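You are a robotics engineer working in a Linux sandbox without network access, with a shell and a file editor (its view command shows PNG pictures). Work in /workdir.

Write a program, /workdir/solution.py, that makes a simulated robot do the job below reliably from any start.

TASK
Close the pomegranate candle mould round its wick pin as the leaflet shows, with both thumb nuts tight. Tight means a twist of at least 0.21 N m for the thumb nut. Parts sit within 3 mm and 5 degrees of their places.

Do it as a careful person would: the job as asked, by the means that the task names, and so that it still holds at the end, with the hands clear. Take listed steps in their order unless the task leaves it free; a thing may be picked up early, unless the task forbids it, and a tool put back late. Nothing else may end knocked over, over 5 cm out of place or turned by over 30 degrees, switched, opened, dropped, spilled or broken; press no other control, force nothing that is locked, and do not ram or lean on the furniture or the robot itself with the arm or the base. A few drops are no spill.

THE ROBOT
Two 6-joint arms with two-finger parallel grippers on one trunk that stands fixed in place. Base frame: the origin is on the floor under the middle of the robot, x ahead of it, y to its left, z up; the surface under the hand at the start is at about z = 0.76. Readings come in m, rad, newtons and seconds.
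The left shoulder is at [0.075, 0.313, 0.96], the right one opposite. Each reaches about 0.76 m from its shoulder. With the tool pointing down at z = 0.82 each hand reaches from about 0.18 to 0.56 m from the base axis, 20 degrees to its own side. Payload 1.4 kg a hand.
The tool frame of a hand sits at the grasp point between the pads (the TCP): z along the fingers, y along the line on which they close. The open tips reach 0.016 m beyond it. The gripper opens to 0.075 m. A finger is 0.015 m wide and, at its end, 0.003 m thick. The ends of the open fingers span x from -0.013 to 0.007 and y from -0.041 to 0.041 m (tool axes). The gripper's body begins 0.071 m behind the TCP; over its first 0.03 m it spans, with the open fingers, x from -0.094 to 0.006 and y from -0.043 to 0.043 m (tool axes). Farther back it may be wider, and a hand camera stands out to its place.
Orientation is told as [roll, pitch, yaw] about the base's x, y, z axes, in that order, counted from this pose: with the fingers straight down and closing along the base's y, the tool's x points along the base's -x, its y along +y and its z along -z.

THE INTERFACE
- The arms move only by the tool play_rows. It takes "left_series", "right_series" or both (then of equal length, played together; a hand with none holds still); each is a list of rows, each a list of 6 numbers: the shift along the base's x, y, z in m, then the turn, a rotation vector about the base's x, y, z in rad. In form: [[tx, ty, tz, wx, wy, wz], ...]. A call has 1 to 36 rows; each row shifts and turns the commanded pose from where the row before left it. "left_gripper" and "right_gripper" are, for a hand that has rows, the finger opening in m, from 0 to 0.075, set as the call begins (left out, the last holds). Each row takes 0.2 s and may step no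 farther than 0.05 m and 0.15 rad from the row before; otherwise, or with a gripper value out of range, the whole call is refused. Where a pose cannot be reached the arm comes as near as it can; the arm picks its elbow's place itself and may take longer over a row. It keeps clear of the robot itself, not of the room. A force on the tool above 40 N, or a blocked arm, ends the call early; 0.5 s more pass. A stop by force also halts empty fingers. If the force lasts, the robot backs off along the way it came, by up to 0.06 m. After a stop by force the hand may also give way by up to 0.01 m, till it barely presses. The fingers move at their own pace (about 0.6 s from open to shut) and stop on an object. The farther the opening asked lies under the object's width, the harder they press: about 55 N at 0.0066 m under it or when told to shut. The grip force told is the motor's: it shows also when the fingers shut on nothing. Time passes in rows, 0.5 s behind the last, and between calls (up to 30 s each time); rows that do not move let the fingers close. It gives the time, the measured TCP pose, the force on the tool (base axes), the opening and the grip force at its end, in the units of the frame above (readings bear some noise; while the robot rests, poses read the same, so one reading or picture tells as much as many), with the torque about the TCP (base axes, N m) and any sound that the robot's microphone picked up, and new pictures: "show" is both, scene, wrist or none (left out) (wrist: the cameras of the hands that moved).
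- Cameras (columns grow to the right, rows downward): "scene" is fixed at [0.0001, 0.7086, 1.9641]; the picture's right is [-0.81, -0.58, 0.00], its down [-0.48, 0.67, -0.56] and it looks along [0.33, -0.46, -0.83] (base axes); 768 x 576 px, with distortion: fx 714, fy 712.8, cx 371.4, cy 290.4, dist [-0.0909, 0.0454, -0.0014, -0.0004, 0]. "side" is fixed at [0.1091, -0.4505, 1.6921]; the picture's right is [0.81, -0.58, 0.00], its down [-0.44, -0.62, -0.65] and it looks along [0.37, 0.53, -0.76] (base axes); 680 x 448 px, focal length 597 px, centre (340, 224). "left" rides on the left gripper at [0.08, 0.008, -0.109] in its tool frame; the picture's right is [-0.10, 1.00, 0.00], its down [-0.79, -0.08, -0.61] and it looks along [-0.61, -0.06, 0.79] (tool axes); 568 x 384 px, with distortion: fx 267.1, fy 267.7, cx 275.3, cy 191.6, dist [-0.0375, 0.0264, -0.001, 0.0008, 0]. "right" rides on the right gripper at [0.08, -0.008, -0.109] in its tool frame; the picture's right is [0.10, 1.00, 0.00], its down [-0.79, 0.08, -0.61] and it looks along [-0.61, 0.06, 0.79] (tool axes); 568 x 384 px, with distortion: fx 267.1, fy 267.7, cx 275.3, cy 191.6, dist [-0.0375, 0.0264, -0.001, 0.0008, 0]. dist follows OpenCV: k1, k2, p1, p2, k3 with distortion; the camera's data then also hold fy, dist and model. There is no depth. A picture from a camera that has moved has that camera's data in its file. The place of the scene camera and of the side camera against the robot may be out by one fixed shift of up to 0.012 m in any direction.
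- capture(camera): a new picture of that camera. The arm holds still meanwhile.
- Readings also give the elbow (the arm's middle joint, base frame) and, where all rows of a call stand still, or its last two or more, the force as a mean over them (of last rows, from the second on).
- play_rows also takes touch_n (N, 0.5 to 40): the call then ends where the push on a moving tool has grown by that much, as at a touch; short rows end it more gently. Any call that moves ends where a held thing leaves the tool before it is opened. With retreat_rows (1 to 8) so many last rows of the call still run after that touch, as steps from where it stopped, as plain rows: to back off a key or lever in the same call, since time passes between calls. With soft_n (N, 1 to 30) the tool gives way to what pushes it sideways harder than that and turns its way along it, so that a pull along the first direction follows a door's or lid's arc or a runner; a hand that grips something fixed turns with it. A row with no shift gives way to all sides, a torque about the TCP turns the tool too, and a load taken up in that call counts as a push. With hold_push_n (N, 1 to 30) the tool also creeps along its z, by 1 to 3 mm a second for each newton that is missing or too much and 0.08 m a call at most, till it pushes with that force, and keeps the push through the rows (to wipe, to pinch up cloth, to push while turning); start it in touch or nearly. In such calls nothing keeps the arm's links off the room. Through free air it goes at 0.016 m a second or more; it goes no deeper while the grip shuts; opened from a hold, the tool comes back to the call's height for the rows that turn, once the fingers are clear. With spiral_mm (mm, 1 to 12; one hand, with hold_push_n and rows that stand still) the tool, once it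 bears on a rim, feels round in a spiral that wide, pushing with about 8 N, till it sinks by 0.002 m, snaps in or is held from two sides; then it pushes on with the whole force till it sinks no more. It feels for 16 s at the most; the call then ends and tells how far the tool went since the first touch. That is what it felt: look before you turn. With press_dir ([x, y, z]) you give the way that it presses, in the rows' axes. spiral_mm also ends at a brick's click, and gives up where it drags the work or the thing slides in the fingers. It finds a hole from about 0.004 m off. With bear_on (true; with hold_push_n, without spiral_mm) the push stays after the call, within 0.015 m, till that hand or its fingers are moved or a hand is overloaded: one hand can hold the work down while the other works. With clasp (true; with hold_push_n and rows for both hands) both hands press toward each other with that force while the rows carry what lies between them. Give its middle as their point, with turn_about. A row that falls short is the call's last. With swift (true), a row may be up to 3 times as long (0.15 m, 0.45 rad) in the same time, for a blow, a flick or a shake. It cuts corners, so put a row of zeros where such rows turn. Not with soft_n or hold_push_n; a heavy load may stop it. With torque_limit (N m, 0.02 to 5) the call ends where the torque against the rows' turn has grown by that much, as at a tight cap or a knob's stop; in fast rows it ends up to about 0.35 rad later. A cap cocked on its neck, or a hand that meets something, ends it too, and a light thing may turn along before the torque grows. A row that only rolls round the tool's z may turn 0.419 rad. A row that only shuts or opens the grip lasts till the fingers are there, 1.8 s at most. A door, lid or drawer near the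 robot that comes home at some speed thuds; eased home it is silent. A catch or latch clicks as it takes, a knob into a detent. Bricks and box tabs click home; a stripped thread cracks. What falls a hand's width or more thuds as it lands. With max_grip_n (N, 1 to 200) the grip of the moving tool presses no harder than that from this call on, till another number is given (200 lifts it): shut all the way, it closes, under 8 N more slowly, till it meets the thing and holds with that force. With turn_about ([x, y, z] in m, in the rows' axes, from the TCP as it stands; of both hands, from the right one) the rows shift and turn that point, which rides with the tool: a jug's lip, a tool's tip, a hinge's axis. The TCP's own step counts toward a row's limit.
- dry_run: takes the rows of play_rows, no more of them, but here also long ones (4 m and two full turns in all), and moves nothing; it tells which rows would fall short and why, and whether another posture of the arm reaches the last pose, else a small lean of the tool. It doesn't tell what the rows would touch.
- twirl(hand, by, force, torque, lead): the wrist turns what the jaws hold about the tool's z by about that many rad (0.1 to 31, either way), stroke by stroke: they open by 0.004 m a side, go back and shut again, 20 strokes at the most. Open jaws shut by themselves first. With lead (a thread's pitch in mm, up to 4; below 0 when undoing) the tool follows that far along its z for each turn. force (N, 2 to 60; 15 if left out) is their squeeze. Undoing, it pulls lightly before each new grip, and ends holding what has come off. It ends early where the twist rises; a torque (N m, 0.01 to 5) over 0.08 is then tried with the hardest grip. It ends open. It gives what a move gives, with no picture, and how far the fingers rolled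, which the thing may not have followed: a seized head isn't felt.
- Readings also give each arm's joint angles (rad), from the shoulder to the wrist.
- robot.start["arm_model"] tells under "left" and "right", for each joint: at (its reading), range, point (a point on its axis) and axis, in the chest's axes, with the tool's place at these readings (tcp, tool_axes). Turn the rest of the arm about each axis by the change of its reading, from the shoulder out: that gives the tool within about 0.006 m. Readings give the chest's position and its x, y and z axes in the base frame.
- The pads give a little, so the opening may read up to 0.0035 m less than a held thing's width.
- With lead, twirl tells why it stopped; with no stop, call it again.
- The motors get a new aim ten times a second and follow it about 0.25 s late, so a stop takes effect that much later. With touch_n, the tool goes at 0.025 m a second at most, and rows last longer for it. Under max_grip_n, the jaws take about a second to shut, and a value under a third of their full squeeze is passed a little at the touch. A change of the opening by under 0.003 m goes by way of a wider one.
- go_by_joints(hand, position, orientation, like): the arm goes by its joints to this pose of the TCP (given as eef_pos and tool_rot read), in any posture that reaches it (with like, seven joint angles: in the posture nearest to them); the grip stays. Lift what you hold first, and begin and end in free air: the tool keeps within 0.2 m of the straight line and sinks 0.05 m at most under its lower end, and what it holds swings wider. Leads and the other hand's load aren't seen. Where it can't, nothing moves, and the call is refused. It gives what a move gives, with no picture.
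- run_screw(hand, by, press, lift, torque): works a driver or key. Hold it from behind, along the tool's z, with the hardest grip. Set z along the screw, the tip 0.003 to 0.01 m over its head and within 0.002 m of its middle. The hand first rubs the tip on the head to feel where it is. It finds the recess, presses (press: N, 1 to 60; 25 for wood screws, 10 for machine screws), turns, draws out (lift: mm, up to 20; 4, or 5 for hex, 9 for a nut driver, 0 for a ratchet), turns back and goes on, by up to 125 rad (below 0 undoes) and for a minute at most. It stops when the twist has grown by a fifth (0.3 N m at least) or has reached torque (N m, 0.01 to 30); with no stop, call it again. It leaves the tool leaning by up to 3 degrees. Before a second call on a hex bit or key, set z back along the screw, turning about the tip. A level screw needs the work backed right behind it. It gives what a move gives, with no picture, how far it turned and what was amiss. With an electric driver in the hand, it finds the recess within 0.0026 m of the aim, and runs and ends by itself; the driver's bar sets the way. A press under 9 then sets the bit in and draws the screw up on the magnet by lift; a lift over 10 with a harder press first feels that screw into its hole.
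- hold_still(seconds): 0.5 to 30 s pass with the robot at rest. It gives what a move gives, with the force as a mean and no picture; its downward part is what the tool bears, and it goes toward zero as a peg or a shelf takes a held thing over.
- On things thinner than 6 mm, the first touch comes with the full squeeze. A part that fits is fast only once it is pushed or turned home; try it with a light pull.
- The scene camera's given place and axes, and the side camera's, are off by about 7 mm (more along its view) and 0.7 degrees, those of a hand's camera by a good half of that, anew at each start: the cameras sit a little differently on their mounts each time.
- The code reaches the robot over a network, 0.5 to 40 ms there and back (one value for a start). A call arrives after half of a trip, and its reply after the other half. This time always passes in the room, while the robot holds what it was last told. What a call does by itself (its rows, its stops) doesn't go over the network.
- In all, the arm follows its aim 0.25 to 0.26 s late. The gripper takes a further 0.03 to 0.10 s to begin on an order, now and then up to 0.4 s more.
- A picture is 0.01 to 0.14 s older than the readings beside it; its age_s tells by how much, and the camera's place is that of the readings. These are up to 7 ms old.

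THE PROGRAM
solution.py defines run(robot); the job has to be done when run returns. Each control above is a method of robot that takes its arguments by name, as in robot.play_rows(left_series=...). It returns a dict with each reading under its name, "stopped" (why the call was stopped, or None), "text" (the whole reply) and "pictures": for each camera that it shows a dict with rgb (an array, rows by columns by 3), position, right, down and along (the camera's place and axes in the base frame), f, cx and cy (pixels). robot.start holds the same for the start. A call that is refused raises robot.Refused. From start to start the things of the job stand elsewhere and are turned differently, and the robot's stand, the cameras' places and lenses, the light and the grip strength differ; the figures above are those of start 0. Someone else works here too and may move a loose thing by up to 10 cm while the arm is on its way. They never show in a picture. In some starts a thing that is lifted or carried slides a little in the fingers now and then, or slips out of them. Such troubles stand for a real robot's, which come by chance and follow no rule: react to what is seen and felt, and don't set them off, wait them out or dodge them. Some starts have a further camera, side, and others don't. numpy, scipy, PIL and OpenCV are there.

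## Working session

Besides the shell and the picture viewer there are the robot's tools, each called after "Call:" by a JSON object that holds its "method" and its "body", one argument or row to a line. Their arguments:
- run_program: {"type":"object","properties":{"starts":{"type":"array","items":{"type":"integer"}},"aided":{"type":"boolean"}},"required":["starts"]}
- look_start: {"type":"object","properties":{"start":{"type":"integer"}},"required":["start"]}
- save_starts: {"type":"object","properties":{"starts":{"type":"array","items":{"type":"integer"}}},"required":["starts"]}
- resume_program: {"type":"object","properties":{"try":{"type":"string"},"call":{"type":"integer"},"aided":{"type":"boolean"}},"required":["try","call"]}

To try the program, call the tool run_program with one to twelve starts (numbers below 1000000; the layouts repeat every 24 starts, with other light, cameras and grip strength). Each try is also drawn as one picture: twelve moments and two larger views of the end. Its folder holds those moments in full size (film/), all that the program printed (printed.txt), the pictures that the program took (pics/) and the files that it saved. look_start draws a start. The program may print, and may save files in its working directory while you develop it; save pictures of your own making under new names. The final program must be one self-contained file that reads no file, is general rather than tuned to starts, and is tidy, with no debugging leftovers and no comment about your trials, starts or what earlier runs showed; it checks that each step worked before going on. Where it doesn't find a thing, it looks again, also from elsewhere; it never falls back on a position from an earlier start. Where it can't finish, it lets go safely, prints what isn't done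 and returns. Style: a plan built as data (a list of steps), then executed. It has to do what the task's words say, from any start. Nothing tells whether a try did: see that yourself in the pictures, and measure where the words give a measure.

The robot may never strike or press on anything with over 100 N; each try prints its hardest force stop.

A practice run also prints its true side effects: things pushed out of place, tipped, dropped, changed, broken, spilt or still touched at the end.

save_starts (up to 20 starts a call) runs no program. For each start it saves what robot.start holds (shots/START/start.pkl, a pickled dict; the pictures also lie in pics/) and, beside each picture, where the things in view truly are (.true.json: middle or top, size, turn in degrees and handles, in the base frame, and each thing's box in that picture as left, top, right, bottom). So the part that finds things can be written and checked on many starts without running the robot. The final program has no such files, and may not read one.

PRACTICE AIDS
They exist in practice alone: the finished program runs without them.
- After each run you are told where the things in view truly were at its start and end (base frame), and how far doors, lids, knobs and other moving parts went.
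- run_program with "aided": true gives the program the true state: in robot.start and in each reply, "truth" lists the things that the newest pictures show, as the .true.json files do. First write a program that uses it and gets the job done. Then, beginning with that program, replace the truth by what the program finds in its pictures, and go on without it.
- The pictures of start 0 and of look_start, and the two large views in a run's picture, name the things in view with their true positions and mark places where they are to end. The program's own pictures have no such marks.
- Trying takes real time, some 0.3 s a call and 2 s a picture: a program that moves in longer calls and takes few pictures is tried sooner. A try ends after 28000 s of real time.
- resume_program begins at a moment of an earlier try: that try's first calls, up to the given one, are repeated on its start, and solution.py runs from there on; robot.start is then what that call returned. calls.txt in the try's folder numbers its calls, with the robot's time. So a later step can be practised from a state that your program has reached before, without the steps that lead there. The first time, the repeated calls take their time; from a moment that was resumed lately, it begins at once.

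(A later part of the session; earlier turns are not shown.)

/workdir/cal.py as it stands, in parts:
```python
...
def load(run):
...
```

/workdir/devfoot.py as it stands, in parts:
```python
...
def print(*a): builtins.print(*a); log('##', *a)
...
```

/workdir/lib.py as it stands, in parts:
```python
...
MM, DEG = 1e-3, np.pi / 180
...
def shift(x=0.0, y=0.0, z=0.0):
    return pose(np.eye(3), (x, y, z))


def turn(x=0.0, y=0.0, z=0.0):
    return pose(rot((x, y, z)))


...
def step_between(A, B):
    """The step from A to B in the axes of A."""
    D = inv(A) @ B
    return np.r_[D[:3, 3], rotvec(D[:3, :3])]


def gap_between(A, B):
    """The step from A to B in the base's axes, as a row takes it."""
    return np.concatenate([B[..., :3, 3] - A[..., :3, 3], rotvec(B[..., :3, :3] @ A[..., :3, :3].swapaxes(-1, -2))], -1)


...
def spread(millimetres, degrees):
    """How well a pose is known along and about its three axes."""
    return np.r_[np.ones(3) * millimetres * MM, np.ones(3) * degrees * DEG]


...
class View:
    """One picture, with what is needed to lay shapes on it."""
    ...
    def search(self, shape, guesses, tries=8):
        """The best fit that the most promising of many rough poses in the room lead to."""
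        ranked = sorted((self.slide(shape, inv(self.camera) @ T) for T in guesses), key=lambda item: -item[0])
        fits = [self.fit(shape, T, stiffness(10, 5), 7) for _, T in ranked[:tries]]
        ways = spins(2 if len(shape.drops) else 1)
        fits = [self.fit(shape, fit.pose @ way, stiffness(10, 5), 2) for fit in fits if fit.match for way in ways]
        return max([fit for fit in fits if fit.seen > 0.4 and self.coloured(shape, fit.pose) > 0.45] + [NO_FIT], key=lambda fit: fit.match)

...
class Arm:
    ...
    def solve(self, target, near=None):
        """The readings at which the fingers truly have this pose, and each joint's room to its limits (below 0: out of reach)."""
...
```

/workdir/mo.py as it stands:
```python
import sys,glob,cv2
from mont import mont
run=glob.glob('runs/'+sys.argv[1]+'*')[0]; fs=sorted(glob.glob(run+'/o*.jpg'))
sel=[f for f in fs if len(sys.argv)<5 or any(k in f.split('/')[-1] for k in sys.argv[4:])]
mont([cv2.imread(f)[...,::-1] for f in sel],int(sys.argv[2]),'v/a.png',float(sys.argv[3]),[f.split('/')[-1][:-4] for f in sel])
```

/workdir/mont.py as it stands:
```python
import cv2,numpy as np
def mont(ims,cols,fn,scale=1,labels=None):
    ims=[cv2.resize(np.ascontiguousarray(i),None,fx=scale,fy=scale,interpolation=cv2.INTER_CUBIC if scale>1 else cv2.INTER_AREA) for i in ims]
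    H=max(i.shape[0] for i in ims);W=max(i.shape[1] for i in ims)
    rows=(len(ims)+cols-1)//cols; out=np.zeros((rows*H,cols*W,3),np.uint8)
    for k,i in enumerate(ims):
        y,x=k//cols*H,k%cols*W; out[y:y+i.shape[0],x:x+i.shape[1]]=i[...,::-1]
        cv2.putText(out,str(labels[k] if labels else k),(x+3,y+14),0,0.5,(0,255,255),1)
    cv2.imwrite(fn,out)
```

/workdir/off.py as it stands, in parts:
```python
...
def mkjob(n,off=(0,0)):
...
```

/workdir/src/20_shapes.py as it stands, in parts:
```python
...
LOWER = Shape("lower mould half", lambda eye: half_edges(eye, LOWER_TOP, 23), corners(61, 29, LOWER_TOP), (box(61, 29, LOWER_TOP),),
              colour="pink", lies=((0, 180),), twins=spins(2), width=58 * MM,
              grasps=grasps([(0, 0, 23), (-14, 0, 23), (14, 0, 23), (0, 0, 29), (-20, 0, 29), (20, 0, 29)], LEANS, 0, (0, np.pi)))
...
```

```bash
cd /workdir; awk '/STEP put the lower/,0' runs/018_start4/log.txt | cut -c1-170 | head -50; awk '/STEP stand the wick/,/STEP close/' runs/018_start0/log.txt | cut -c1-150
```

```text
[43] == STEP put the lower half over the studs 131s
[43]  grasp lower mould half left lean25 [-20.   0.  29.] (-0.3, 0.07500000000000001) 0.6s
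[46]  look l [639.  212.8 854.4]
[46]     lower mou m0.83 s0.74 [-0.  -5.4  1.2  1.2  0.2  0.1] sur2.7 err[  8.9 -10.6  -4.7] tilt 0.8/0
[46] ## To put the lower half over the studs: the left hand can't reach there.
[48]  grasp lower mould half left lean35 [-20.   0.  29.] (-0.3, 0.07500000000000001) 0.6s
[50]  look l [643.6 212.7 851.4]
[50]     lower mou m0.78 s0.66 [ 2.7 17.8 -9.3  0.7  0.1  0.1] sur6.0 err[ -7.6  -9.2 -13. ] tilt 1.3/0
[51]   line z824.2 T lag[ 2.   0.3  4.3  0.1 -1.2  0. ] F[-5.9 -0.9 -0.8] Tz-0.03 w75.2
[52]  look l [627.5 214.2 823.5]
[52]     MISS lower mou m0.09 s0.75 sur3.2
[52] ## To put the lower half over the studs: the lower mould half isn't where it was.
[56]  look l [538.4 244.5 907.9]
[56]     rec pink [640.4 232.3] lower mould half m0.82 tilt1
[58]  look l [601.2 237.1 896.4]
[58]     rec pink [634.4 234.4] lower mould half m0.81 tilt0
[58]     lower mou m0.81 s0.99 [ 0.   0.  -0.  -0.2 -0.2 -0. ] sur0.1 err[  4.2 -11.3  -5.9] tilt 0.3/0
[58]  grasp lower mould half left lean25 [-20.   0.  29.] (-0.3, 0.07500000000000001) 0.6s
[60]  look l [636.7 212.7 855.5]
[60]     lower mou m0.83 s0.70 [-0.9 -4.1  1.3  1.1  0.   0.1] sur2.2 err[  7.7 -11.8  -4.9] tilt 0.8/0
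[61]   line z823.7 T lag[-2.   0.  -4.3  0.1  0.6  0. ] F[ 1.5 -0.9  1.3] Tz0.04 w75.2
[62]  look l [641.4 211.1 825.6]
[62]     MISS lower mou m0.32 s0.79 sur2.2
[62] ## To put the lower half over the studs: the lower mould half isn't where it was.
[66]  look l [555.5 239.5 904.3]
[66]     rec pink [640.4 234.3] lower mould half m0.82 tilt1
[68]  look l [605.5 238.4 892.1]
[68]     rec pink [634.7 237.3] lower mould half m0.81 tilt0
[68]     lower mou m0.81 s0.98 [ 0.  -0.  -0.  -0.1 -0.2 -0. ] sur0.1 err[ 4.2 -8.3 -5.9] tilt 0.2/0
[68]  grasp lower mould half left lean25 [-20.   0.  29.] (-0.3, 0.07500000000000001) 0.6s
[70]  look l [637.7 213.8 849. ]
[70]     lower mou m0.83 s0.72 [-3.6 -5.1  0.3  1.3 -0.  -0.2] sur3.0 err[  8.8 -10.7  -5.8] tilt 1.1/0
[70] ## To put the lower half over the studs: the left hand can't reach there.
[72]  grasp lower mould half left lean35 [-20.   0.  29.] (-0.3, 0.07500000000000001) 0.6s
[74]  look l [642.7 210.7 852.8]
[74]     MISS lower mou m0.12 s0.69 sur1.3
[74] ## To put the lower half over the studs: the lower mould half isn't where it was.
[77] ## Not done: put the lower half over the studs; stand the wick pin in the lower half; close the mould with the upper half; start the first thumb nut; start the secon
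[77] ## 14:57:47 calls 77 pics 32 real 218s (moves 135, pics 61)
[71] == STEP stand the wick pin in the lower half 238s
[71]  grasp wick pin left lean15 [ 0.  0. 55.] (0, 0.02) 0.8s
[73]  look l [527.2 404.9 887.8]
[73]     pin holde m0.80 s0.98 [-0.6 -0.1  0.3  0.7  0.1 -0.3] sur0.5 err[-24.   34.5  -2.2] tilt 0.9/1
[73]     wick pin m0.50 s0.77 [-0.1  0.5  0.2 -0.4  0.5  0.1] sur1.0 err[-23.7  35.3  -2.2] tilt 0.3/1
[74]   line z862.1 T lag[-0.2 -0.4  0.8  0.3 -0.4  0.2] F[-0.1 -0.6  0.8] Tz0.00 w20.1
[75]  look l [526.1 407.  862. ]
[75]     pin holde m0.82 s0.96 [ 0.4  1.4 -0.8  0.1 -0.2  0.2] sur2.9 err[-24.   35.7  -2.6] tilt 0.9/1
[75]     wick pin m0.61 s0.77 [ 4.2  1.4  5.3  0.1 -1.4  0. ] sur2.3 err[-15.3  38.6  -2.2] tilt 0.0/1
[76]   line z844.0 T lag[ 0.3  0.6 -0.2 -0.   0.1  0.2] F[-3.1 -0.1 -0.3] Tz0.01 w20.1
[77]  look l [535.  411.4 844. ]
[77]     pin holde m0.79 s0.98 [-8.6 -2.2  0.4  0.2 -0.1  0.2] sur2.1 err[-24.2  35.7  -2.2] tilt 0.8/1
[77]     wick pin m0.62 s0.78 [ 4.4  0.9  2.8 -0.2 -1.6  0.1] sur1.7 err[-18.   37.4  -2. ] tilt 0.2/1
[78]   line z829.7 T lag[-1.8 -0.2 -3.8  0.1  0.7 -0.3] F[-1.9  0.2 -1.3] Tz-0.02 w20.1
[79]   line z828.0 T lag[ 0.9  0.8  1.5  0.2 -0.2  0.1] F[ 1.4  0.4 -0.9] Tz0.00 w20.1
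[81]   line z851.0  lag[ 1.1  0.5 -0.6  0.  -0.3  0. ] F[ 0.5  0.7 -0.8] Tz0.02 w1.7
[82]   line z887.2  lag[ 1.8  0.7  0.6  0.  -0.4  0. ] F[-1.4  0.3 -1.1] Tz0.01 w1.7
[83]  look l [533.8 410.1 887.3]
[83]     held m0.54 [ 0.3 -0.7 -0.1  0.4  0.2 -0.1] w1.7 err[-18.   36.5  -1.2] tilt 0.7/2
[85]  look l [406.   61.1 931.6]
[85]     held m0.64 [ 1.3 -0.5 -0.3  0.3  0.6 -0.1] w1.7 err[-8.1 30.8  0. ] tilt 0.7/1
[85]     clamp pla m0.75 s0.29 [-2.3 -0.7  2.5  0.2  0.6  0.4] sur2.4 err[-10.9  35.9  -0.5] tilt 0.0/0
[85]     lower mou m0.83 s0.66 [-0.3 -0.1 -0.1  0.   0.3 -0.2] sur0.5 err[-10.2  35.    0. ] tilt 0.8/0
[87]   line z859.6 T lag[-0.2  0.9 -0.4 -0.  -0.1  0.1] F[ 0.6 -0.2  0.8] Tz-0.01 w1.7
[88]  look l [444.3 108.1 859.6]
[88]     held m0.65 [ 0.8 -0.5 -0.2  0.3  0.4 -0.1] w1.7 err[-8.5 29.9 -0.7] tilt 1.1/0
[88]     clamp pla m0.78 s0.49 [ 2.  -1.7 -1.5 -0.5  0.2 -0.3] sur5.5 err[-10.4  35.8  -0.5] tilt 0.1/0
[88]     lower mou m0.80 s0.80 [-0.1  0.3  0.2 -0.  -0.2 -0.1] sur1.3 err[-9.7 35.   0.2] tilt 0.8/0
[89]   line z850.9 T lag[ 0.1 -0.4 -0.1 -0.1 -0.1 -0.2] F[-0.2  0.4  0.4] Tz-0.02 w1.7
[90]   line z845.0 T lag[-0.4  0.3 -0.  -0.2  0.2 -0.1] F[-3.5  1.4 -0.5] Tz-0.01 w1.7
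[91]   line z842.0  lag[-0.5  0.6  9.  -0.3 -0.1 -0. ] F[-0.9  0.7 19.3] Tz0.03 w1.7
[91]  touch [0. 0.] [-0.4 -0.1 10. ] entry 10
[92]   line z860.5  lag[ 0.   0.1 -3.5 -0.1  0.3 -0.2] F[ 0.7 -0.9 -1.2] Tz-0.02 w1.7
[93]  look l [444.9 107.5 860.4]
[93]     held m0.67 [ 1.1 -0.3 -0.1  0.2  0.5 -0.1] w1.7 err[-7.2 33.2  0.7] tilt 0.5/1
[93]     clamp pla m0.78 s0.47 [-0.1  0.5 -0.2 -0.2  0.1 -0.1] sur2.0 err[-10.2  35.6  -0.5] tilt 0.1/0
[93]     lower mou m0.81 s0.82 [ 0.4 -0.5  0.6 -0.3  0.1 -0. ] sur2.4 err[-9.6 34.7  0.4] tilt 0.9/0
[94]   line z855.8 T lag[-0.2 -0.3  4.5 -0.   0.1 -0.1] F[0.6 0.3 0.4] Tz-0.03 w1.7
[95]   line z844.8 T lag[-0.1 -0.7 -0.4 -0.   0.2 -0.1] F[-0.7  0.3  0. ] Tz0.01 w1.5
[96]   line z833.6  lag[ 1.3 -1.3  0.4 -0.3 -0.3 -0.1] F[-0.3 -1.3  1. ] Tz-0.01 w1.9
[96]  touch [2. 0.] [4.2 0.5 1.4] entry 10
[97]   line z831.3  lag[ 2.5 -1.7  1.1 -0.4 -0.5 -0.1] F[ 1.6 -0.9  5.4] Tz0.00 w1.9
[101]  look l [447.1 106.6 891.2]
[101]     clamp pla m0.68 s0.51 [-1.   0.7 -0.5  0.3  0.2  0.4] sur2.4 err[-10.   35.3  -0.5] tilt 0.1/0
[101]     lower mou m0.81 s0.85 [ 0.  -0.1 -0.6 -0.  -0.1  0.1] sur1.1 err[-9.4 34.7  0.4] tilt 0.9/0
[101]     wick pin m0.70 s0.65 [-0.6  0.4 -2.7 -2.9  5.  -0. ] sur1.3 err[-10.5  34.8   1.5] tilt 2.6/5
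[103]  look l [446.7 105.6 890.2]
[103]     clamp pla m0.77 s0.46 [ 1.5 -1.5 -1.1 -0.2  0.2 -0.4] sur3.7 err[-10.1  35.8  -0.5] tilt 0.1/0
[103]     lower mou m0.80 s0.78 [ 0.3  0.2  0.6  0.3 -0.1  0.1] sur0.8 err[-9.5 35.   0.4] tilt 0.9/0
[103]     wick pin m0.76 s0.65 [ 0.4  0.1 -1.9 -0.8  0.9 -0. ] sur0.8 err[-9.7 35.1 -0.1] tilt 3.7/5
[103]  sits wick pin True [   0.3   -0.2   -0.9    5.1    4.1 -159.8]
[103] == STEP close the mould with the upper half 321s
```

```bash
cd /workdir; python3 mo.py 018_start4 3 0.5 046 050 052 060 062 074; awk '/STEP tighten the first/,/STEP tighten the second/' runs/018_start0/log.txt | cut -c1-150 | tail -42 | grep -v felt
```

```text
[266]   line z861.0  lag[ 2.5  1.1 -1.  -0.1 -1.   1.1] F[ 1.3 -1.  -0.7] Tz0.05 w26.8
[268]   line z860.8  lag[ 0.1  1.3 -0.7  0.   0.   0.1] F[ 1.7 -1.   0.6] Tz-0.07 w38.0
[269]   line z862.2 T lag[-0.2 -0.1  0.7 -0.  -0.   0.2] F[-1.6  2.3 -0.8] Tz-0.03 w38.0
[271]   line z861.9  lag[ 2.6  1.1  0.5  0.1 -1.   1. ] F[-2.5  1.1  0.2] Tz0.02 w26.8
[273]   line z862.2  lag[ 0.1 -0.4  1.2  0.1 -0.1  0.2] F[-2.3  3.2 -0.5] Tz-0.04 w37.7
[274]   line z859.6 T lag[-1.   0.3 -1.4  0.1  0.   0.1] F[ 4.  -2.1  0.6] Tz-0.01 w37.7
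[276]   line z858.4  lag[ 2.6  1.9 -2.6  0.7 -1.   0.4] F[-6.5  2.5 -0.2] Tz0.08 w27.1
[278]   line z860.2  lag[-0.1  0.  -0.3 -0.1  0.2 -0.3] F[-1.8  1.   0.4] Tz-0.06 w37.8
[279]   line z858.1 T lag[-1.5  0.9 -2.4  0.3  0.2 -0. ] F[ 3.1 -1.8  0.6] Tz-0.01 w37.8
[281]    STOP stopped in row 12 (left hand): the torque grew by the amount asked; the commanded pose is now the measured one
[282]   line z859.0  lag[-0.  -0.1  0.2  0.  -0.1 -0.1] F[-1.7  1.  -0.5] Tz-0.06 w26.4
[284]   line z860.3  lag[-0.2 -0.3  0.3 -0.1 -0.1  0.2] F[-3.1  2.6 -0.9] Tz-0.02 w38.2
[285]   line z860.6 T lag[ 0.  -0.1  0.6 -0.1 -0.1  0.2] F[-1.7  1.8 -0.2] Tz-0.02 w38.2
[286]   line z858.5  lag[-0.2  0.  -1.5  0.5  0.   0.7] F[-2.7  2.  -1.1] Tz0.02 w38.2
[289]   line z858.6  lag[ 0.2  0.5 -1.5  0.2 -0.3  1.8] F[ 3.9 -3.4  0.3] Tz0.26 w26.9
[291]   line z858.9  lag[-0.1  0.8 -1.1  0.1 -0.2  2.3] F[ 3.4 -5.1  0. ] Tz0.25 w26.9
[293]   line z858.6  lag[-0.3  0.2 -1.4  0.2 -0.2  2.6] F[ 4.1 -3.8 -0.2] Tz0.38 w26.9
[295]   line z858.5  lag[-0.4  0.1 -1.5  0.2 -0.2  3.1] F[ 3.  -3.   0.2] Tz0.38 w26.9
[297]   line z858.4  lag[-0.3  0.6 -1.7  0.2 -0.   3.3] F[ 2.8 -3.5  0.8] Tz0.45 w26.9
[299]   line z858.5  lag[-0.7 -0.  -1.5  0.1 -0.3  3.4] F[ 3.  -2.9  0.4] Tz0.50 w26.9
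[301]   line z858.5  lag[-0.9  0.4 -1.6  0.2 -0.2  3.4] F[ 2.2 -2.6  0. ] Tz0.48 w26.9
[303]   line z858.6  lag[-0.6  0.6 -1.4  0.2 -0.   3.2] F[ 2.3 -3.3  0. ] Tz0.42 w26.3
[305]   line z858.5  lag[-0.5  0.2 -1.6  0.1 -0.2  2.6] F[ 0.2 -0.5 -0.3] Tz0.33 w26.3
[307]   line z858.4  lag[ 0.2  0.4 -1.6  0.2 -0.4  1.5] F[-4.3  2.9  0.6] Tz0.00 w26.0
[309]   line z858.5  lag[-0.4  0.  -1.5  0.3 -0.1  2.7] F[-0.7  2.5 -0.3] Tz0.25 w25.9
[311]   line z858.3  lag[ 0.1  0.5 -1.7  0.  -0.2  3.5] F[-4.   1.3  0. ] Tz0.53 w25.9
[313]   line z858.8  lag[-0.7 -0.3 -1.3  0.  -0.2  4.5] F[ 3.7 -2.7  0.4] Tz0.62 w25.7
[316] == STEP tighten the second thumb nut 1271s
```

View /workdir/v/a.png

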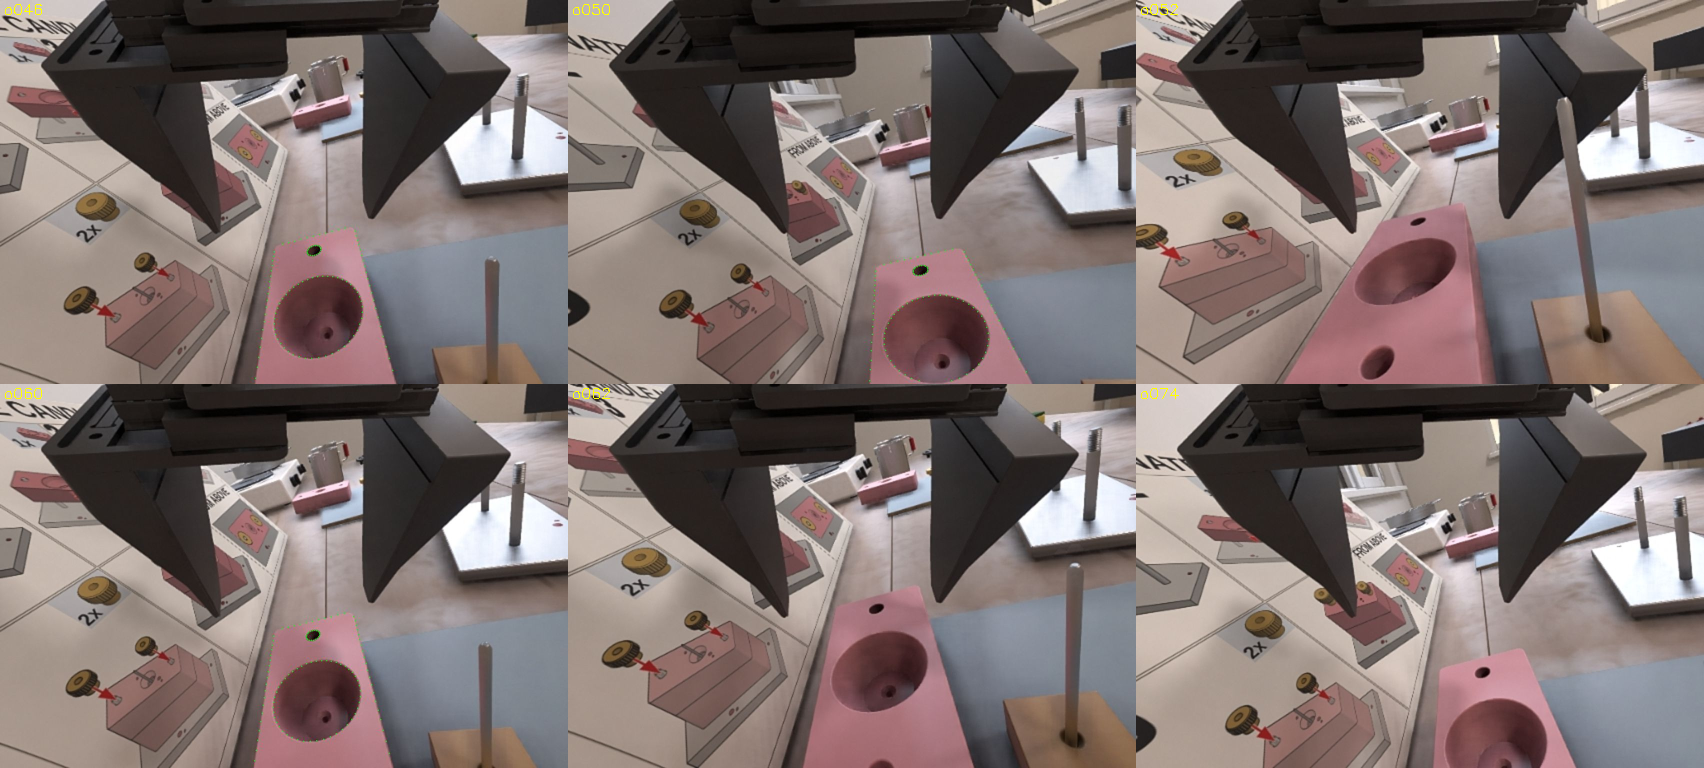

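```bash
cd /workdir; python3 - <<'EOF'
from off import *
for n in (30,32,34,46,50,52,58,60,62,70,74):
    d=pickle.load(open(f'runs/018_start4/v{n:03d}.pkl','rb')); v=View(d['p'])
    print(n,v.camera[:3,3]*1e3,step_between(v.camera,d['cam'])/spread(1,1))
job=mkjob(4); a=job.left; print(np.round(a.limits,2).tolist(), a.zero)
s=job.left.robot.start; np.set_printoptions(precision=4); print(s['arm_model']['left'])
EOF
sed -n 44,53p runs/018_start4/calls.txt | cut -c1-300
```

```text
30 [ 388.   305.6 1031.6] [-17.   -6.5  15.7  -4.6   3.1  -1.7]
32 [458.5 299.8 970.3] [-18.6  -5.1  12.9  -3.8   2.8  -2. ]
34 [496.  277.1 960.1] [-20.   -5.   11.6  -3.6   2.8  -2.1]
46 [619.7 340.4 922.1] [-12.8   5.6  19.9  -0.4   3.9   0. ]
50 [626.4 349.8 898.2] [-14.2   3.7  20.   -0.3   3.4  -0. ]
52 [607.1 351.5 868.9] [-11.7   4.   20.2  -0.2   3.3   0.1]
58 [485.5 278.7 961. ] [-19.9  -3.9  12.4  -3.5   2.8  -2.3]
60 [617.8 340.5 922.7] [-12.7   5.6  19.9  -0.3   4.    0. ]
62 [625.5 339.2 894.1] [-14.2   5.1  20.4  -0.4   4.1  -0.1]
70 [620.4 342.  916.7] [-13.6   5.3  20.2  -0.4   4.   -0.1]
74 [626.5 347.2 899.2] [-14.5   3.   19.2  -0.3   3.5  -0.1]
[[-2.54, -1.5, 0.18, -1.5, 0.07, -2.02], [2.98, 2.02, 3.01, 1.5, 3.07, 2.02]] [-0.6  0.1  1.7  1.4  1.6 -0.6]
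{'at': [-0.5873, 0.08535, 0.0, 1.65265, 1.39975, 1.57708, -0.57997], 'range': [[-2.58309, 3.01942], [-1.53589, 2.05949], [0.0, 0.0], [0.03491, 3.05433], [-1.53589, 1.53589], [0.03491, 3.10669], [-2.05949, 2.05949]], 'point': [[0.06, 0.3, -0.0409], [0.0767, 0.3111, 0.0], [0.0767, 0.3111, 0.0], [0.0954, 0.3235, 0.263], [0.3048, 0.4629, 0.2814], [0.3379, 0.485, 0.2076], [0.305, 0.4634, 0.1721]], 'axis': [[0.0, 0.0, -1.0], [-0.5542, 0.8324, 0.0], [0.0, 0.0, 0.0], [-0.5542, 0.8324, 0.0], [-0.5542, 0.8324, 0.0], [0.8324, 0.5542, 0.0038], [0.0003, -0.0073, 1.0]], 'slides': [False, False, False, False, False, False, False], 'tcp': [0.261, 0.464, 0.0412], 'tool_axes': [[-1.0, -0.0075, 0.0003], [-0.0075, 0.9999, 0.0073], [-0.0003, 0.0073, -1.0]]}
44 112.0 s play_rows
45 118.3 s play_rows
46 119.1 s play_rows
47 120.1 s play_rows
48 122.0 s play_rows
49 125.0 s play_rows
50 125.8 s play_rows
51 128.0 s play_rows
52 128.7 s play_rows
53 129.7 s play_rows
```

```bash
cd /workdir; python3 - <<'EOF'
from off import *
H=shift(.633,.243,.769)@turn(z=-86*DEG)
job=mkjob(4); a=job.left
for n in (30,34,46,50,52,58,60,62,70,74):
    d=pickle.load(open(f'runs/018_start4/v{n:03d}.pkl','rb')); v=View(d['p']); rep=v.camera; v.camera=d['cam']; v.hidden=d['hidden']
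    G=[shift(x,y,z)@H@turn(z=w) for x in (-.02,0,.02,.04) for y in (-.03,-.01,.01) for z in (-.02,0,.02) for w in (-.05,0,.05)]
    f=v.search(LOWER,G)
    cam=H@inv(f.pose)
    print(n,'m%.2f'%f.match,'rep',rep[:3,3]*1e3,'true-rep',gap_between(rep,cam)/spread(1,1),'half in rep world',((rep@f.pose)[:3,3]-H[:3,3])*1e3, d['p'].get('age_s'), np.round(a.solve(d['cam']@inv(a.lens))[0],2).tolist())
EOF
```

```text
30 m0.82 rep [ 388.   305.6 1031.6] true-rep [ -3.  -13.4  -8.2   0.6  -3.4   4.8] half in rep world [-17.6  -9.2  -5.3] 0.096 [0.07, 0.66, 1.15, 1.21, 1.57, -0.0]
34 m0.81 rep [496.  277.1 960.1] true-rep [ -1.5 -11.1  -5.   -1.9  -3.2   4.2] half in rep world [-10.9   7.8  -3.2] 0.117 [0.12, 0.92, 0.81, 0.87, 1.57, 0.0]
46 m0.83 rep [619.7 340.4 922.1] true-rep [-23.7 -10.2  -5.   -1.5  -2.9   4. ] half in rep world [10.  11.9  1.2] 0.118 [0.14, 1.04, 0.76, 0.89, 1.23, -1.24]
50 m0.79 rep [626.4 349.8 898.2] true-rep [ -6.1 -12.6   7.   -0.9  -2.7   3.6] half in rep world [-6.2 14.3 -8.8] 0.107 [0.08, 1.07, 0.72, 0.88, 1.05, -1.22]
52 m0.75 rep [607.1 351.5 868.9] true-rep [-19.3 -12.2  -4.3  -1.   -0.9   3.7] half in rep world [11.6 11.1  2.1] 0.114 [0.08, 0.97, 1.02, 0.66, 1.05, -1.22]
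58 m0.81 rep [485.5 278.7 961. ] true-rep [ -0.3 -11.4  -4.3  -1.9  -3.2   4.3] half in rep world [-12.6   7.1  -4.6] 0.1 [0.12, 0.85, 0.92, 0.81, 1.58, -0.0]
60 m0.83 rep [617.8 340.5 922.7] true-rep [-22.4  -8.8  -4.4  -1.4  -2.9   4.2] half in rep world [ 8.3 10.1  0.8] 0.092 [0.13, 1.03, 0.77, 0.89, 1.23, -1.24]
62 m0.81 rep [625.5 339.2 894.1] true-rep [-25.7  -8.1   2.   -1.4  -4.    4.3] half in rep world [10.3  9.3 -5.9] 0.089 [0.13, 1.11, 0.72, 0.87, 1.22, -1.24]
70 m0.83 rep [620.4 342.  916.7] true-rep [-24.8  -9.3  -4.   -1.4  -3.1   4.1] half in rep world [10.5 10.7  0.3] 0.087 [0.13, 1.05, 0.75, 0.9, 1.22, -1.24]
74 m0.80 rep [626.5 347.2 899.2] true-rep [-16.  -10.4  14.   -1.6  -4.7   3.6] half in rep world [ -1.7  13.5 -17.7] 0.116 [0.08, 1.06, 0.74, 0.87, 1.04, -1.22]
```

```bash
cd /workdir; cat > x6.py <<'EOF'

def run(robot):
    np.set_printoptions(precision=2,suppress=True,linewidth=200)
    print(list(robot.start.keys()))
    H=shift(.633,.243,.769)@turn(z=-86*DEG)
    def show(r,tag):
        s=''
        if r.get('pictures'):
            v=View(r['pictures']['left']); rep=v.camera
            G=[shift(x,y,z)@H@turn(z=w) for x in (-.02,0,.02) for y in (-.01,.01,.03) for z in (-.02,0,.02) for w in (-.05,0,.05)]
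            f=v.search(LOWER,G); s='m%.2f '%f.match+str(gap_between(rep,H@inv(f.pose))/spread(1,1))
        print(tag,'t%.1f'%r['time'],np.array(r['left_eef_pos'])*1e3,np.array(r['left_tool_rot'])/DEG,np.array(r['left_wrist_force']),s)
    for i in range(5): show(robot.play_rows(left_series=[[0]*6],show='wrist'),'still')
    for i in range(6): show(robot.hold_still(seconds=0.5),'hold')
    for i in range(3): show(robot.play_rows(left_series=[[0]*6],show='wrist'),'still')
    print(robot.play_rows(left_series=[[0]*6])['text'])
EOF
cat lib.py x6.py > solution.py
```

```text
(no output)
```

Call:
{"method": "resume_program", "body": {
  "try": "018_start4",
  "call": 49,
  "aided": true
}}

```text
start 4: the program ran to its end; ended at 140 s after 15 calls; force stops 0; side effects: none; picture: runs/019_start4/film.png
truly, at the start (base frame, m): mould clamp plate middle [0.451, 0.046, 0.803], turned -101.0 degrees; lower mould half middle [0.633, 0.243, 0.786], turned -86.0 degrees; wick pin middle [0.569, 0.276, 0.815], turned -91.0 degrees; upper mould half middle [0.641, -0.263, 0.784], turned -8.0 degrees; thumb nut middle [0.536, -0.359, 0.769], turned 51.0 degrees; thumb nut middle [0.517, -0.13, 0.778], turned -111.0 degrees; sponge middle [0.225, -0.63, 0.776]; craft stick middle [0.47, 0.485, 0.761], turned -92.0 degrees; craft stick middle [0.483, 0.474, 0.761], turned -92.0 degrees; craft stick middle [0.497, 0.491, 0.761], turned -90.0 degrees; craft stick middle [0.512, 0.469, 0.761], turned -88.0 degrees; craft stick middle [0.537, 0.497, 0.761], turned -81.0 degrees; candle snuffer middle [0.257, -0.77, 0.775], turned 174.0 degrees; trivet middle [0.45, -0.71, 0.769], turned -85.0 degrees; lower mould board middle [0.508, 0.276, 0.775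], turned -91.0 degrees; craft stick middle [0.582, 0.465, 0.761], turned -66.0 degrees
truly, at the end (base frame, m): mould clamp plate middle [0.451, 0.046, 0.803], turned -101.0 degrees; lower mould half middle [0.633, 0.243, 0.786], turned -86.0 degrees; wick pin middle [0.569, 0.276, 0.815], turned -91.0 degrees; upper mould half middle [0.641, -0.263, 0.784], turned -8.0 degrees; thumb nut middle [0.536, -0.359, 0.769], turned 51.0 degrees; thumb nut middle [0.517, -0.13, 0.778], turned -111.0 degrees; lower mould board middle [0.508, 0.276, 0.775], turned -91.0 degrees; mould leaflet middle [0.798, 0.086, 0.893], turned -88.0 degrees; craft stick middle [0.582, 0.465, 0.761], turned -66.0 degrees; craft stick middle [0.512, 0.469, 0.761], turned -88.0 degrees; steel wax pitcher middle [0.727, 0.506, 0.808], turned 10.0 degrees; craft stick middle [0.537, 0.497, 0.761], turned -81.0 degrees; craft stick middle [0.483, 0.474, 0.761], turned -92.0 degrees; craft stick middle [0.497, 0.491, 0.761], turned -90.0 degrees; sponge middle [0.225, -0.63, 0.776]; wax cube middle [0.952, 0.233, 0.777], turned -82.0 degrees
truly, parts that move: left hot plate heat dial turns from 210 (shut) to 0 (open) degrees: 210 at the start, 210 to 210 on the way, 210 at the end
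ght_wrist_force', 'right_torque', 'right_grip_width', 'right_finger_force', 'right_joint angles', 'right_elbow', "left joints allow a turn about the tool's z of", 'chest position', 'chest axes', 'truth', 'pictures', 'arm_model']
still t125.8 [648.9 222.8 853.1] [ 14.38 -33.63 -88.12] [ 1.4 -0.2 -1.8] m0.78 [ -6.17 -12.68   6.9   -0.9   -2.72   3.62]
still t126.8 [647.1 223.  852.7] [ 13.81 -33.52 -87.78] [ 1.8 -0.1 -1.3] m0.81 [-14.17 -12.27  -0.53  -0.81  -1.54   3.66]
still t127.8 [647.1 223.  852.7] [ 13.81 -33.52 -87.78] [ 1.9  0.5 -1. ] m0.81 [-14.27 -12.26  -0.41  -0.78  -1.54   3.67]
still t128.8 [647.1 223.  852.8] [ 13.81 -33.52 -87.78] [ 1.3  0.  -1.3] m0.81 [-14.22 -12.19  -0.49  -0.79  -1.56   3.66]
still t129.9 [647.1 223.  852.8] [ 13.81 -33.52 -87.78] [ 1.   0.  -0.7] m0.81 [-14.21 -12.13  -0.46  -0.81  -1.55   3.66]
hold t131.2 [647.1 223.1 852.9] [ 13.81 -33.52 -87.78] [ 1.2 -0.1 -0.2] 
hold t132.2 [647.1 223.1 852.9] [ 13.81 -33.52 -87.78] [ 1.3 -0.3 -1. ] 
hold t133.2 [647.1 223.1 853. ] [ 13.81 -33.52 -87.78] [ 1.   0.  -1.5] 
hold t134.2 [647.1 223.1 853. ] [ 13.81 -33.52 -87.78] [ 0.8  0.9 -0.8] 
hold t135.2 [647.2 223.1 853.1] [ 13.81 -33.52 -87.78] [ 1.  -1.2 -0.5] 
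hold t136.2 [647.2 223.1 853.1] [ 13.81 -33.52 -87.78] [ 1.2  0.2 -0.8] 
still t136.9 [647.2 223.1 853.2] [ 13.81 -33.52 -87.78] [ 0.8 -0.1 -0.8] m0.81 [-14.46 -12.    -0.33  -0.81  -1.6    3.7 ]
still t137.9 [647.2 223.1 853.2] [ 13.81 -33.52 -87.78] [ 1.4 -1.1 -0.6] m0.81 [-14.42 -11.95  -0.37  -0.82  -1.6    3.69]
still t139.0 [647.3 223.  853.2] [ 13.92 -33.52 -87.78] [ 0.9  0.1 -0.1] m0.81 [-14.44 -11.96  -0.25  -0.79  -1.61   3.69]
time: 140.0
left_eef_pos: [0.6473, 0.223, 0.8532]
left_tool_rot: [0.243, -0.585, -1.532]
left_wrist_force: [1.4, -0.4, -0.7]
left_mean force: [0.88, -0.13, -0.75]
left_torque: [0.0, 0.07, 0.02]
left_grip_width: 0.0752
left_finger_force: 0.1
left_joint angles: [0.047, 1.311, 0.0, 0.283, 1.21, 1.031, -1.318]
left_elbow: [0.3357, 0.2884, 1.0296]
right_eef_pos: [0.2905, -0.4148, 1.0016]
right_tool_rot: [0.023, -0.035, 0.002]
right_wrist_force: [1.3, 0.0, 0.1]
right_mean force: [0.66, -0.32, 0.11]
right_torque: [-0.05, 0.0, 0.01]
right_grip_width: 0.0752
right_finger_force: 0.1
right_joint angles: [-0.415, 0.079, 0.0, 1.653, 1.388, 1.534, -0.417]
right_elbow: [0.0957, -0.3156, 1.2209]
left joints allow a turn about the tool's z of: [0.698, 0.0]
chest position: [0.0, 0.0, 0.9601]
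chest axes: [[1.0, 0.0, 0.0], [0.0, 1.0, 0.0], [0.0, 0.0, 1.0]]
```

```bash
cd /workdir
cat > x6.py <<'EOF'

def run(robot):
    np.set_printoptions(precision=1,suppress=True,linewidth=200)
    def show(r,tag):
        t=[(t['centre'],t['tilt'],t['foot_top_z']) for t in r.get('truth',[]) if t['name'] in('wick pin','lower mould half')] if r.get('pictures') else ''
        print(tag,np.array(r['left_eef_pos'])*1e3,np.array(r['left_wrist_force']),'w%.1f'%(r['left_grip_width']*1e3),t,r['stopped'] or '',[l for l in r['text'].split('\n') if 'heard' in l])
    def mv(x,y,z,tag,**k): show(robot.play_rows(left_series=[[x*MM/3,y*MM/3,z*MM/3,0,0,0]]*3+[[0]*6]*2,**k),tag)
    mv(0,0,0,'start',show='wrist')
    for i in range(4): mv(0,0,-4,'press',show='wrist')
    mv(0,0,16,'back',show='wrist')
    mv(-2.5,1.7,0,'centre',show='wrist')
    mv(0,0,0,'open',left_gripper=.02,show='wrist')
    for i in range(2): robot.hold_still(seconds=5); mv(0,0,0,'wait',show='wrist')
    for dx,dy in ((1.5,0),(-3,0),(1.5,1.5),(0,-3)):
        mv(0,0,0,'shut',left_gripper=0)
        mv(dx,dy,0,'move',show='wrist')
        mv(0,0,0,'open',left_gripper=.02)
        robot.hold_still(seconds=5); mv(0,0,0,'wait',show='wrist')
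EOF
cat lib.py x6.py > solution.py; ls start0/pics pics | head -30
```

```text
pics:

start0/pics:
000_left.json
000_left.png
000_right.json
000_right.png
000_scene.json
000_scene.png
000_side.json
000_side.png
```

Call:
{"method": "resume_program", "body": {
  "try": "018_start0",
  "call": 97,
  "aided": true
}}

```text
start 0: the program ran to its end; ended at 291 s after 32 calls; force stops 0; side effects: none; picture: runs/020_start0/film.png
truly, at the start (base frame, m): mould clamp plate middle [0.455, 0.072, 0.803], turned -72.0 degrees; lower mould half middle [0.559, 0.291, 0.786], turned 146.0 degrees; wick pin middle [0.55, 0.372, 0.816], turned -90.0 degrees; upper mould half middle [0.475, -0.09, 0.784], turned 172.0 degrees; thumb nut middle [0.561, -0.244, 0.778], turned -61.0 degrees; thumb nut middle [0.635, -0.217, 0.778], turned -33.0 degrees; sponge middle [0.225, -0.53, 0.776]; candle snuffer middle [0.258, -0.67, 0.775], turned 174.0 degrees; trivet middle [0.45, -0.61, 0.769], turned -85.0 degrees; craft stick middle [0.47, 0.585, 0.761], turned -92.0 degrees; craft stick middle [0.482, 0.574, 0.761], turned -91.0 degrees; craft stick middle [0.497, 0.591, 0.761], turned -90.0 degrees; lower mould board middle [0.489, 0.371, 0.775], turned -89.0 degrees; craft stick middle [0.512, 0.569, 0.761], turned -88.0 degrees; steel wax pitcher middle [0.613, -0.426, 0.808], turned 60.0 degrees; craft stick middle [0.537, 0.597, 0.761], turned -81.0 degrees
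truly, at the end (base frame, m): mould clamp plate middle [0.455, 0.072, 0.803], turned -72.0 degrees; lower mould half middle [0.454, 0.073, 0.791], turned 108.0 degrees; wick pin middle [0.456, 0.071, 0.818], turned -141.0 degrees; upper mould half middle [0.475, -0.09, 0.784], turned 172.0 degrees; thumb nut middle [0.561, -0.244, 0.778], turned -61.0 degrees; thumb nut middle [0.635, -0.217, 0.778], turned -33.0 degrees; upper mould board middle [0.526, -0.148, 0.764], turned -91.0 degrees; sponge middle [0.225, -0.53, 0.776]; lower mould board middle [0.489, 0.371, 0.775], turned -90.0 degrees; trivet middle [0.45, -0.61, 0.769], turned -85.0 degrees; candle snuffer middle [0.258, -0.67, 0.775], turned 174.0 degrees; mould leaflet middle [0.772, 0.242, 0.893], turned -91.0 degrees; steel wax pitcher middle [0.613, -0.426, 0.808], turned 60.0 degrees; steel wax pitcher middle [0.599, -0.637, 0.808], turned 30.0 degrees
truly, parts that move: left hot plate heat dial turns from 210 (shut) to 0 (open) degrees: 210 at the start, 210 to 210 on the way, 210 at the end
2 -0.2 20.7] w1.7 [([0.454, 0.073, 0.791], 0, [0.774, 0.808]), ([0.454, 0.073, 0.818], 0, [0.776, 0.861])]  []
press [462.3  70.6 825.7] [-2.5  0.7 23.6] w1.7 [([0.454, 0.073, 0.791], 0, [0.774, 0.808]), ([0.456, 0.072, 0.818], 2, [0.776, 0.861])]  []
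back [463.1  70.2 829.2] [-2.3  2.   0.3] w1.7 [([0.454, 0.073, 0.791], 0, [0.774, 0.808]), ([0.456, 0.072, 0.819], 3, [0.776, 0.861])]  []
centre [463.2  71.2 829.2] [ 2.9 -2.7  3.3] w1.7 [([0.454, 0.073, 0.791], 0, [0.774, 0.808]), ([0.456, 0.072, 0.818], 3, [0.776, 0.861])]  []
open [457.7  72.9 827.4] [ 1.7 -1.6  0.4] w19.9 [([0.454, 0.073, 0.791], 0, [0.774, 0.808]), ([0.457, 0.071, 0.818], 5, [0.776, 0.861])]  []
wait [457.2  74.1 827.2] [ 0.4  0.1 -0.3] w19.9 [([0.454, 0.073, 0.791], 0, [0.774, 0.808]), ([0.457, 0.071, 0.818], 5, [0.776, 0.861])]  []
wait [457.1  74.1 827.2] [ 1.2 -0.2  0.5] w19.9 [([0.454, 0.073, 0.791], 0, [0.774, 0.808]), ([0.457, 0.071, 0.818], 5, [0.776, 0.861])]  []
shut [457.3  74.9 826.5] [ 3.1 -1.7  0.7] w2.0   []
move [457.5  75.2 826.4] [ 0.   0.1 -0.2] w2.0 [([0.454, 0.073, 0.791], 0, [0.774, 0.808]), ([0.456, 0.071, 0.818], 4, [0.776, 0.861])]  []
open [457.6  75.3 826.6] [ 0.2  0.2 -0.6] w19.9   []
wait [457.8  75.3 826.6] [-0.5  0.  -0.2] w19.9 [([0.454, 0.073, 0.791], 0, [0.774, 0.808]), ([0.456, 0.071, 0.818], 5, [0.776, 0.861])]  []
shut [457.8  75.4 826.6] [-1.2 -0.3  0.1] w1.9   []
move [456.5  73.9 826.9] [ 3.1 -1.1  0.3] w1.9 [([0.454, 0.073, 0.791], 0, [0.774, 0.808]), ([0.456, 0.071, 0.818], 4, [0.776, 0.861])]  []
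open [456.1  75.  827.6] [-0.4  1.6 -0.4] w19.9   []
wait [456.2  74.9 827.6] [-0.7  0.4 -0.7] w19.9 [([0.454, 0.073, 0.791], 0, [0.774, 0.808]), ([0.456, 0.071, 0.818], 5, [0.776, 0.861])]  []
shut [455.7  74.5 827.7] [-1.1  2.2 -0.3] w1.8   []
move [456.7  76.  827.3] [-2.9  1.4  1. ] w1.8 [([0.454, 0.073, 0.791], 0, [0.774, 0.808]), ([0.456, 0.071, 0.819], 5, [0.776, 0.861])]  []
open [456.   77.  826.3] [ 0.9 -0.9 -0.9] w19.6   []
wait [455.8  77.  826.2] [ 0.6 -0.3 -0.7] w19.6 [([0.454, 0.073, 0.791], 0, [0.774, 0.808]), ([0.456, 0.071, 0.818], 5, [0.776, 0.861])]  []
shut [456.1  76.1 827.2] [-2.5  0.5  0. ] w2.0   []
move [455.7  74.5 827.1] [-3.3  3.1  0.5] w2.0 [([0.454, 0.073, 0.791], 0, [0.774, 0.808]), ([0.456, 0.07, 0.818], 5, [0.776, 0.861])]  []
open [455.8  74.5 826.9] [-2.   1.4  0.9] w19.9   []
wait [456.   74.3 826.8] [-0.8  0.6  0.8] w19.9 [([0.454, 0.073, 0.791], 0, [0.774, 0.808]), ([0.456, 0.071, 0.818], 5, [0.776, 0.861])]  []
```

```bash
cd /workdir; head -8 runs/020_start0/printed.txt; ls runs/020_start0/pics | head -40; python3 - <<'EOF'
import cv2,glob
from mont import mont
fs=sorted(glob.glob('runs/020_start0/pics/*left.*g'))
ims=[cv2.imread(f)[::-1,::-1,::-1] for f in fs]
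mont([ims[i] for i in (0,2,6,7)],2,'v/a.png',1.4,['a','b','c','d'])
EOF
```

```text
start [460.6  71.8 829.3] [ 2.4 -1.1  5.4] w1.7 [([0.454, 0.073, 0.791], 0, [0.774, 0.808]), ([0.454, 0.073, 0.818], 0, [0.776, 0.861])]  []
press [460.6  71.9 828.3] [ 0.6  0.1 10.6] w1.7 [([0.454, 0.073, 0.791], 0, [0.774, 0.808]), ([0.454, 0.073, 0.818], 0, [0.776, 0.861])]  []
press [460.4  71.7 827.4] [ 1.5 -0.3 15.4] w1.7 [([0.454, 0.073, 0.791], 0, [0.774, 0.808]), ([0.454, 0.073, 0.818], 0, [0.776, 0.861])]  []
press [460.6  71.6 826.8] [ 0.2 -0.2 20.7] w1.7 [([0.454, 0.073, 0.791], 0, [0.774, 0.808]), ([0.454, 0.073, 0.818], 0, [0.776, 0.861])]  []
press [462.3  70.6 825.7] [-2.5  0.7 23.6] w1.7 [([0.454, 0.073, 0.791], 0, [0.774, 0.808]), ([0.456, 0.072, 0.818], 2, [0.776, 0.861])]  []
back [463.1  70.2 829.2] [-2.3  2.   0.3] w1.7 [([0.454, 0.073, 0.791], 0, [0.774, 0.808]), ([0.456, 0.072, 0.819], 3, [0.776, 0.861])]  []
centre [463.2  71.2 829.2] [ 2.9 -2.7  3.3] w1.7 [([0.454, 0.073, 0.791], 0, [0.774, 0.808]), ([0.456, 0.072, 0.818], 3, [0.776, 0.861])]  []
open [457.7  72.9 827.4] [ 1.7 -1.6  0.4] w19.9 [([0.454, 0.073, 0.791], 0, [0.774, 0.808]), ([0.457, 0.071, 0.818], 5, [0.776, 0.861])]  []
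125_left.json
125_left.png
127_left.json
127_left.png
128_left.json
128_left.png
129_left.json
129_left.png
130_left.json
130_left.png
131_left.json
131_left.png
132_left.json
132_left.png
133_left.json
133_left.png
136_left.json
136_left.png
138_left.json
138_left.png
140_left.json
140_left.png
144_left.json
144_left.png
146_left.json
146_left.png
150_left.json
150_left.png
152_left.json
152_left.png
155_left.json
155_left.png
158_left.json
158_left.png
161_left.json
161_left.png
```

View /workdir/v/a.png

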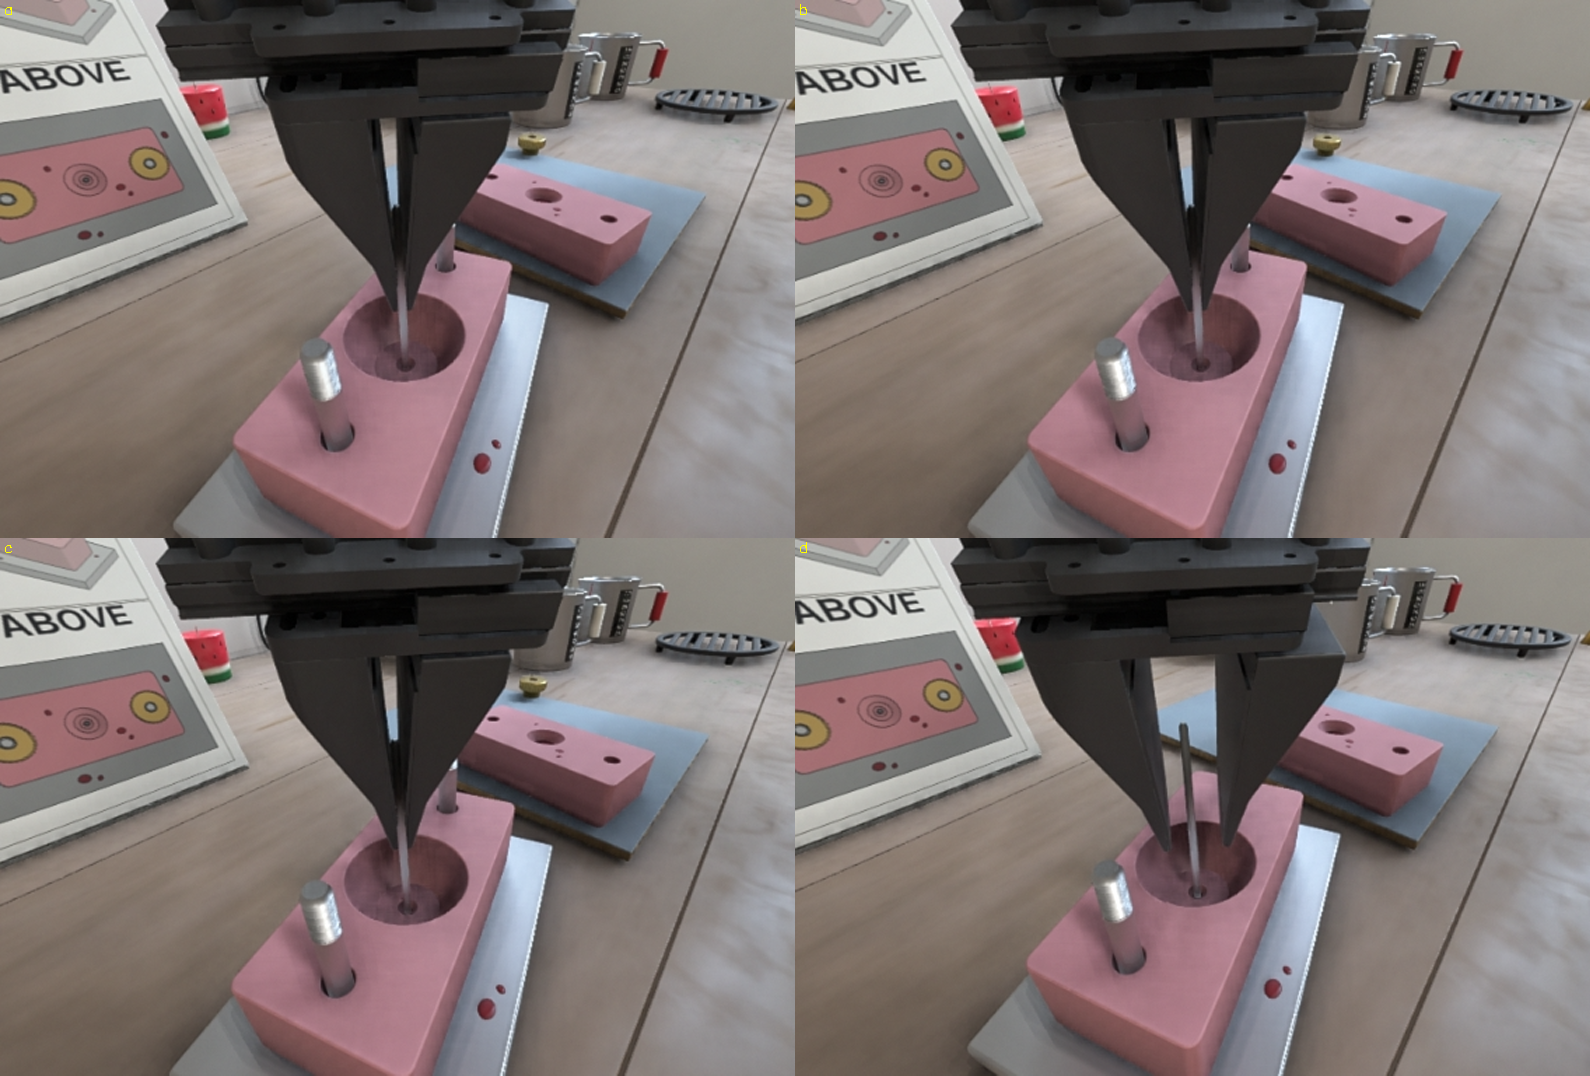

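```bash
cd /workdir; cat > x6.py <<'EOF'

def run(robot):
    np.set_printoptions(precision=1,suppress=True,linewidth=200)
    def show(r,tag):
        t=[(t['centre'],t['tilt']) for t in r.get('truth',[]) if t['name'] in('wick pin',)] if r.get('pictures') else ''
        print(tag,np.array(r['left_eef_pos'])*1e3,np.array(r['left_wrist_force']),'w%.1f'%(r['left_grip_width']*1e3),t,r['stopped'] or '')
    def mv(x,y,z,tag,**k): show(robot.play_rows(left_series=[[x*MM/3,y*MM/3,z*MM/3,0,0,0]]*3+[[0]*6]*2,**k),tag)
    mv(2.5,-1.7,2.5,'relax',show='wrist')
    mv(0,0,0,'light',left_gripper=0,max_grip_n=2,show='wrist')
    mv(0,0,0,'open',left_gripper=.008,show='wrist')
    for i in range(3): robot.hold_still(seconds=8); mv(0,0,0,'wait',show='wrist')
    for w in (.012,0,.012): mv(0,0,0,'w',left_gripper=w,show='wrist')
EOF
cat lib.py x6.py > solution.py
```

```text
(no output)
```

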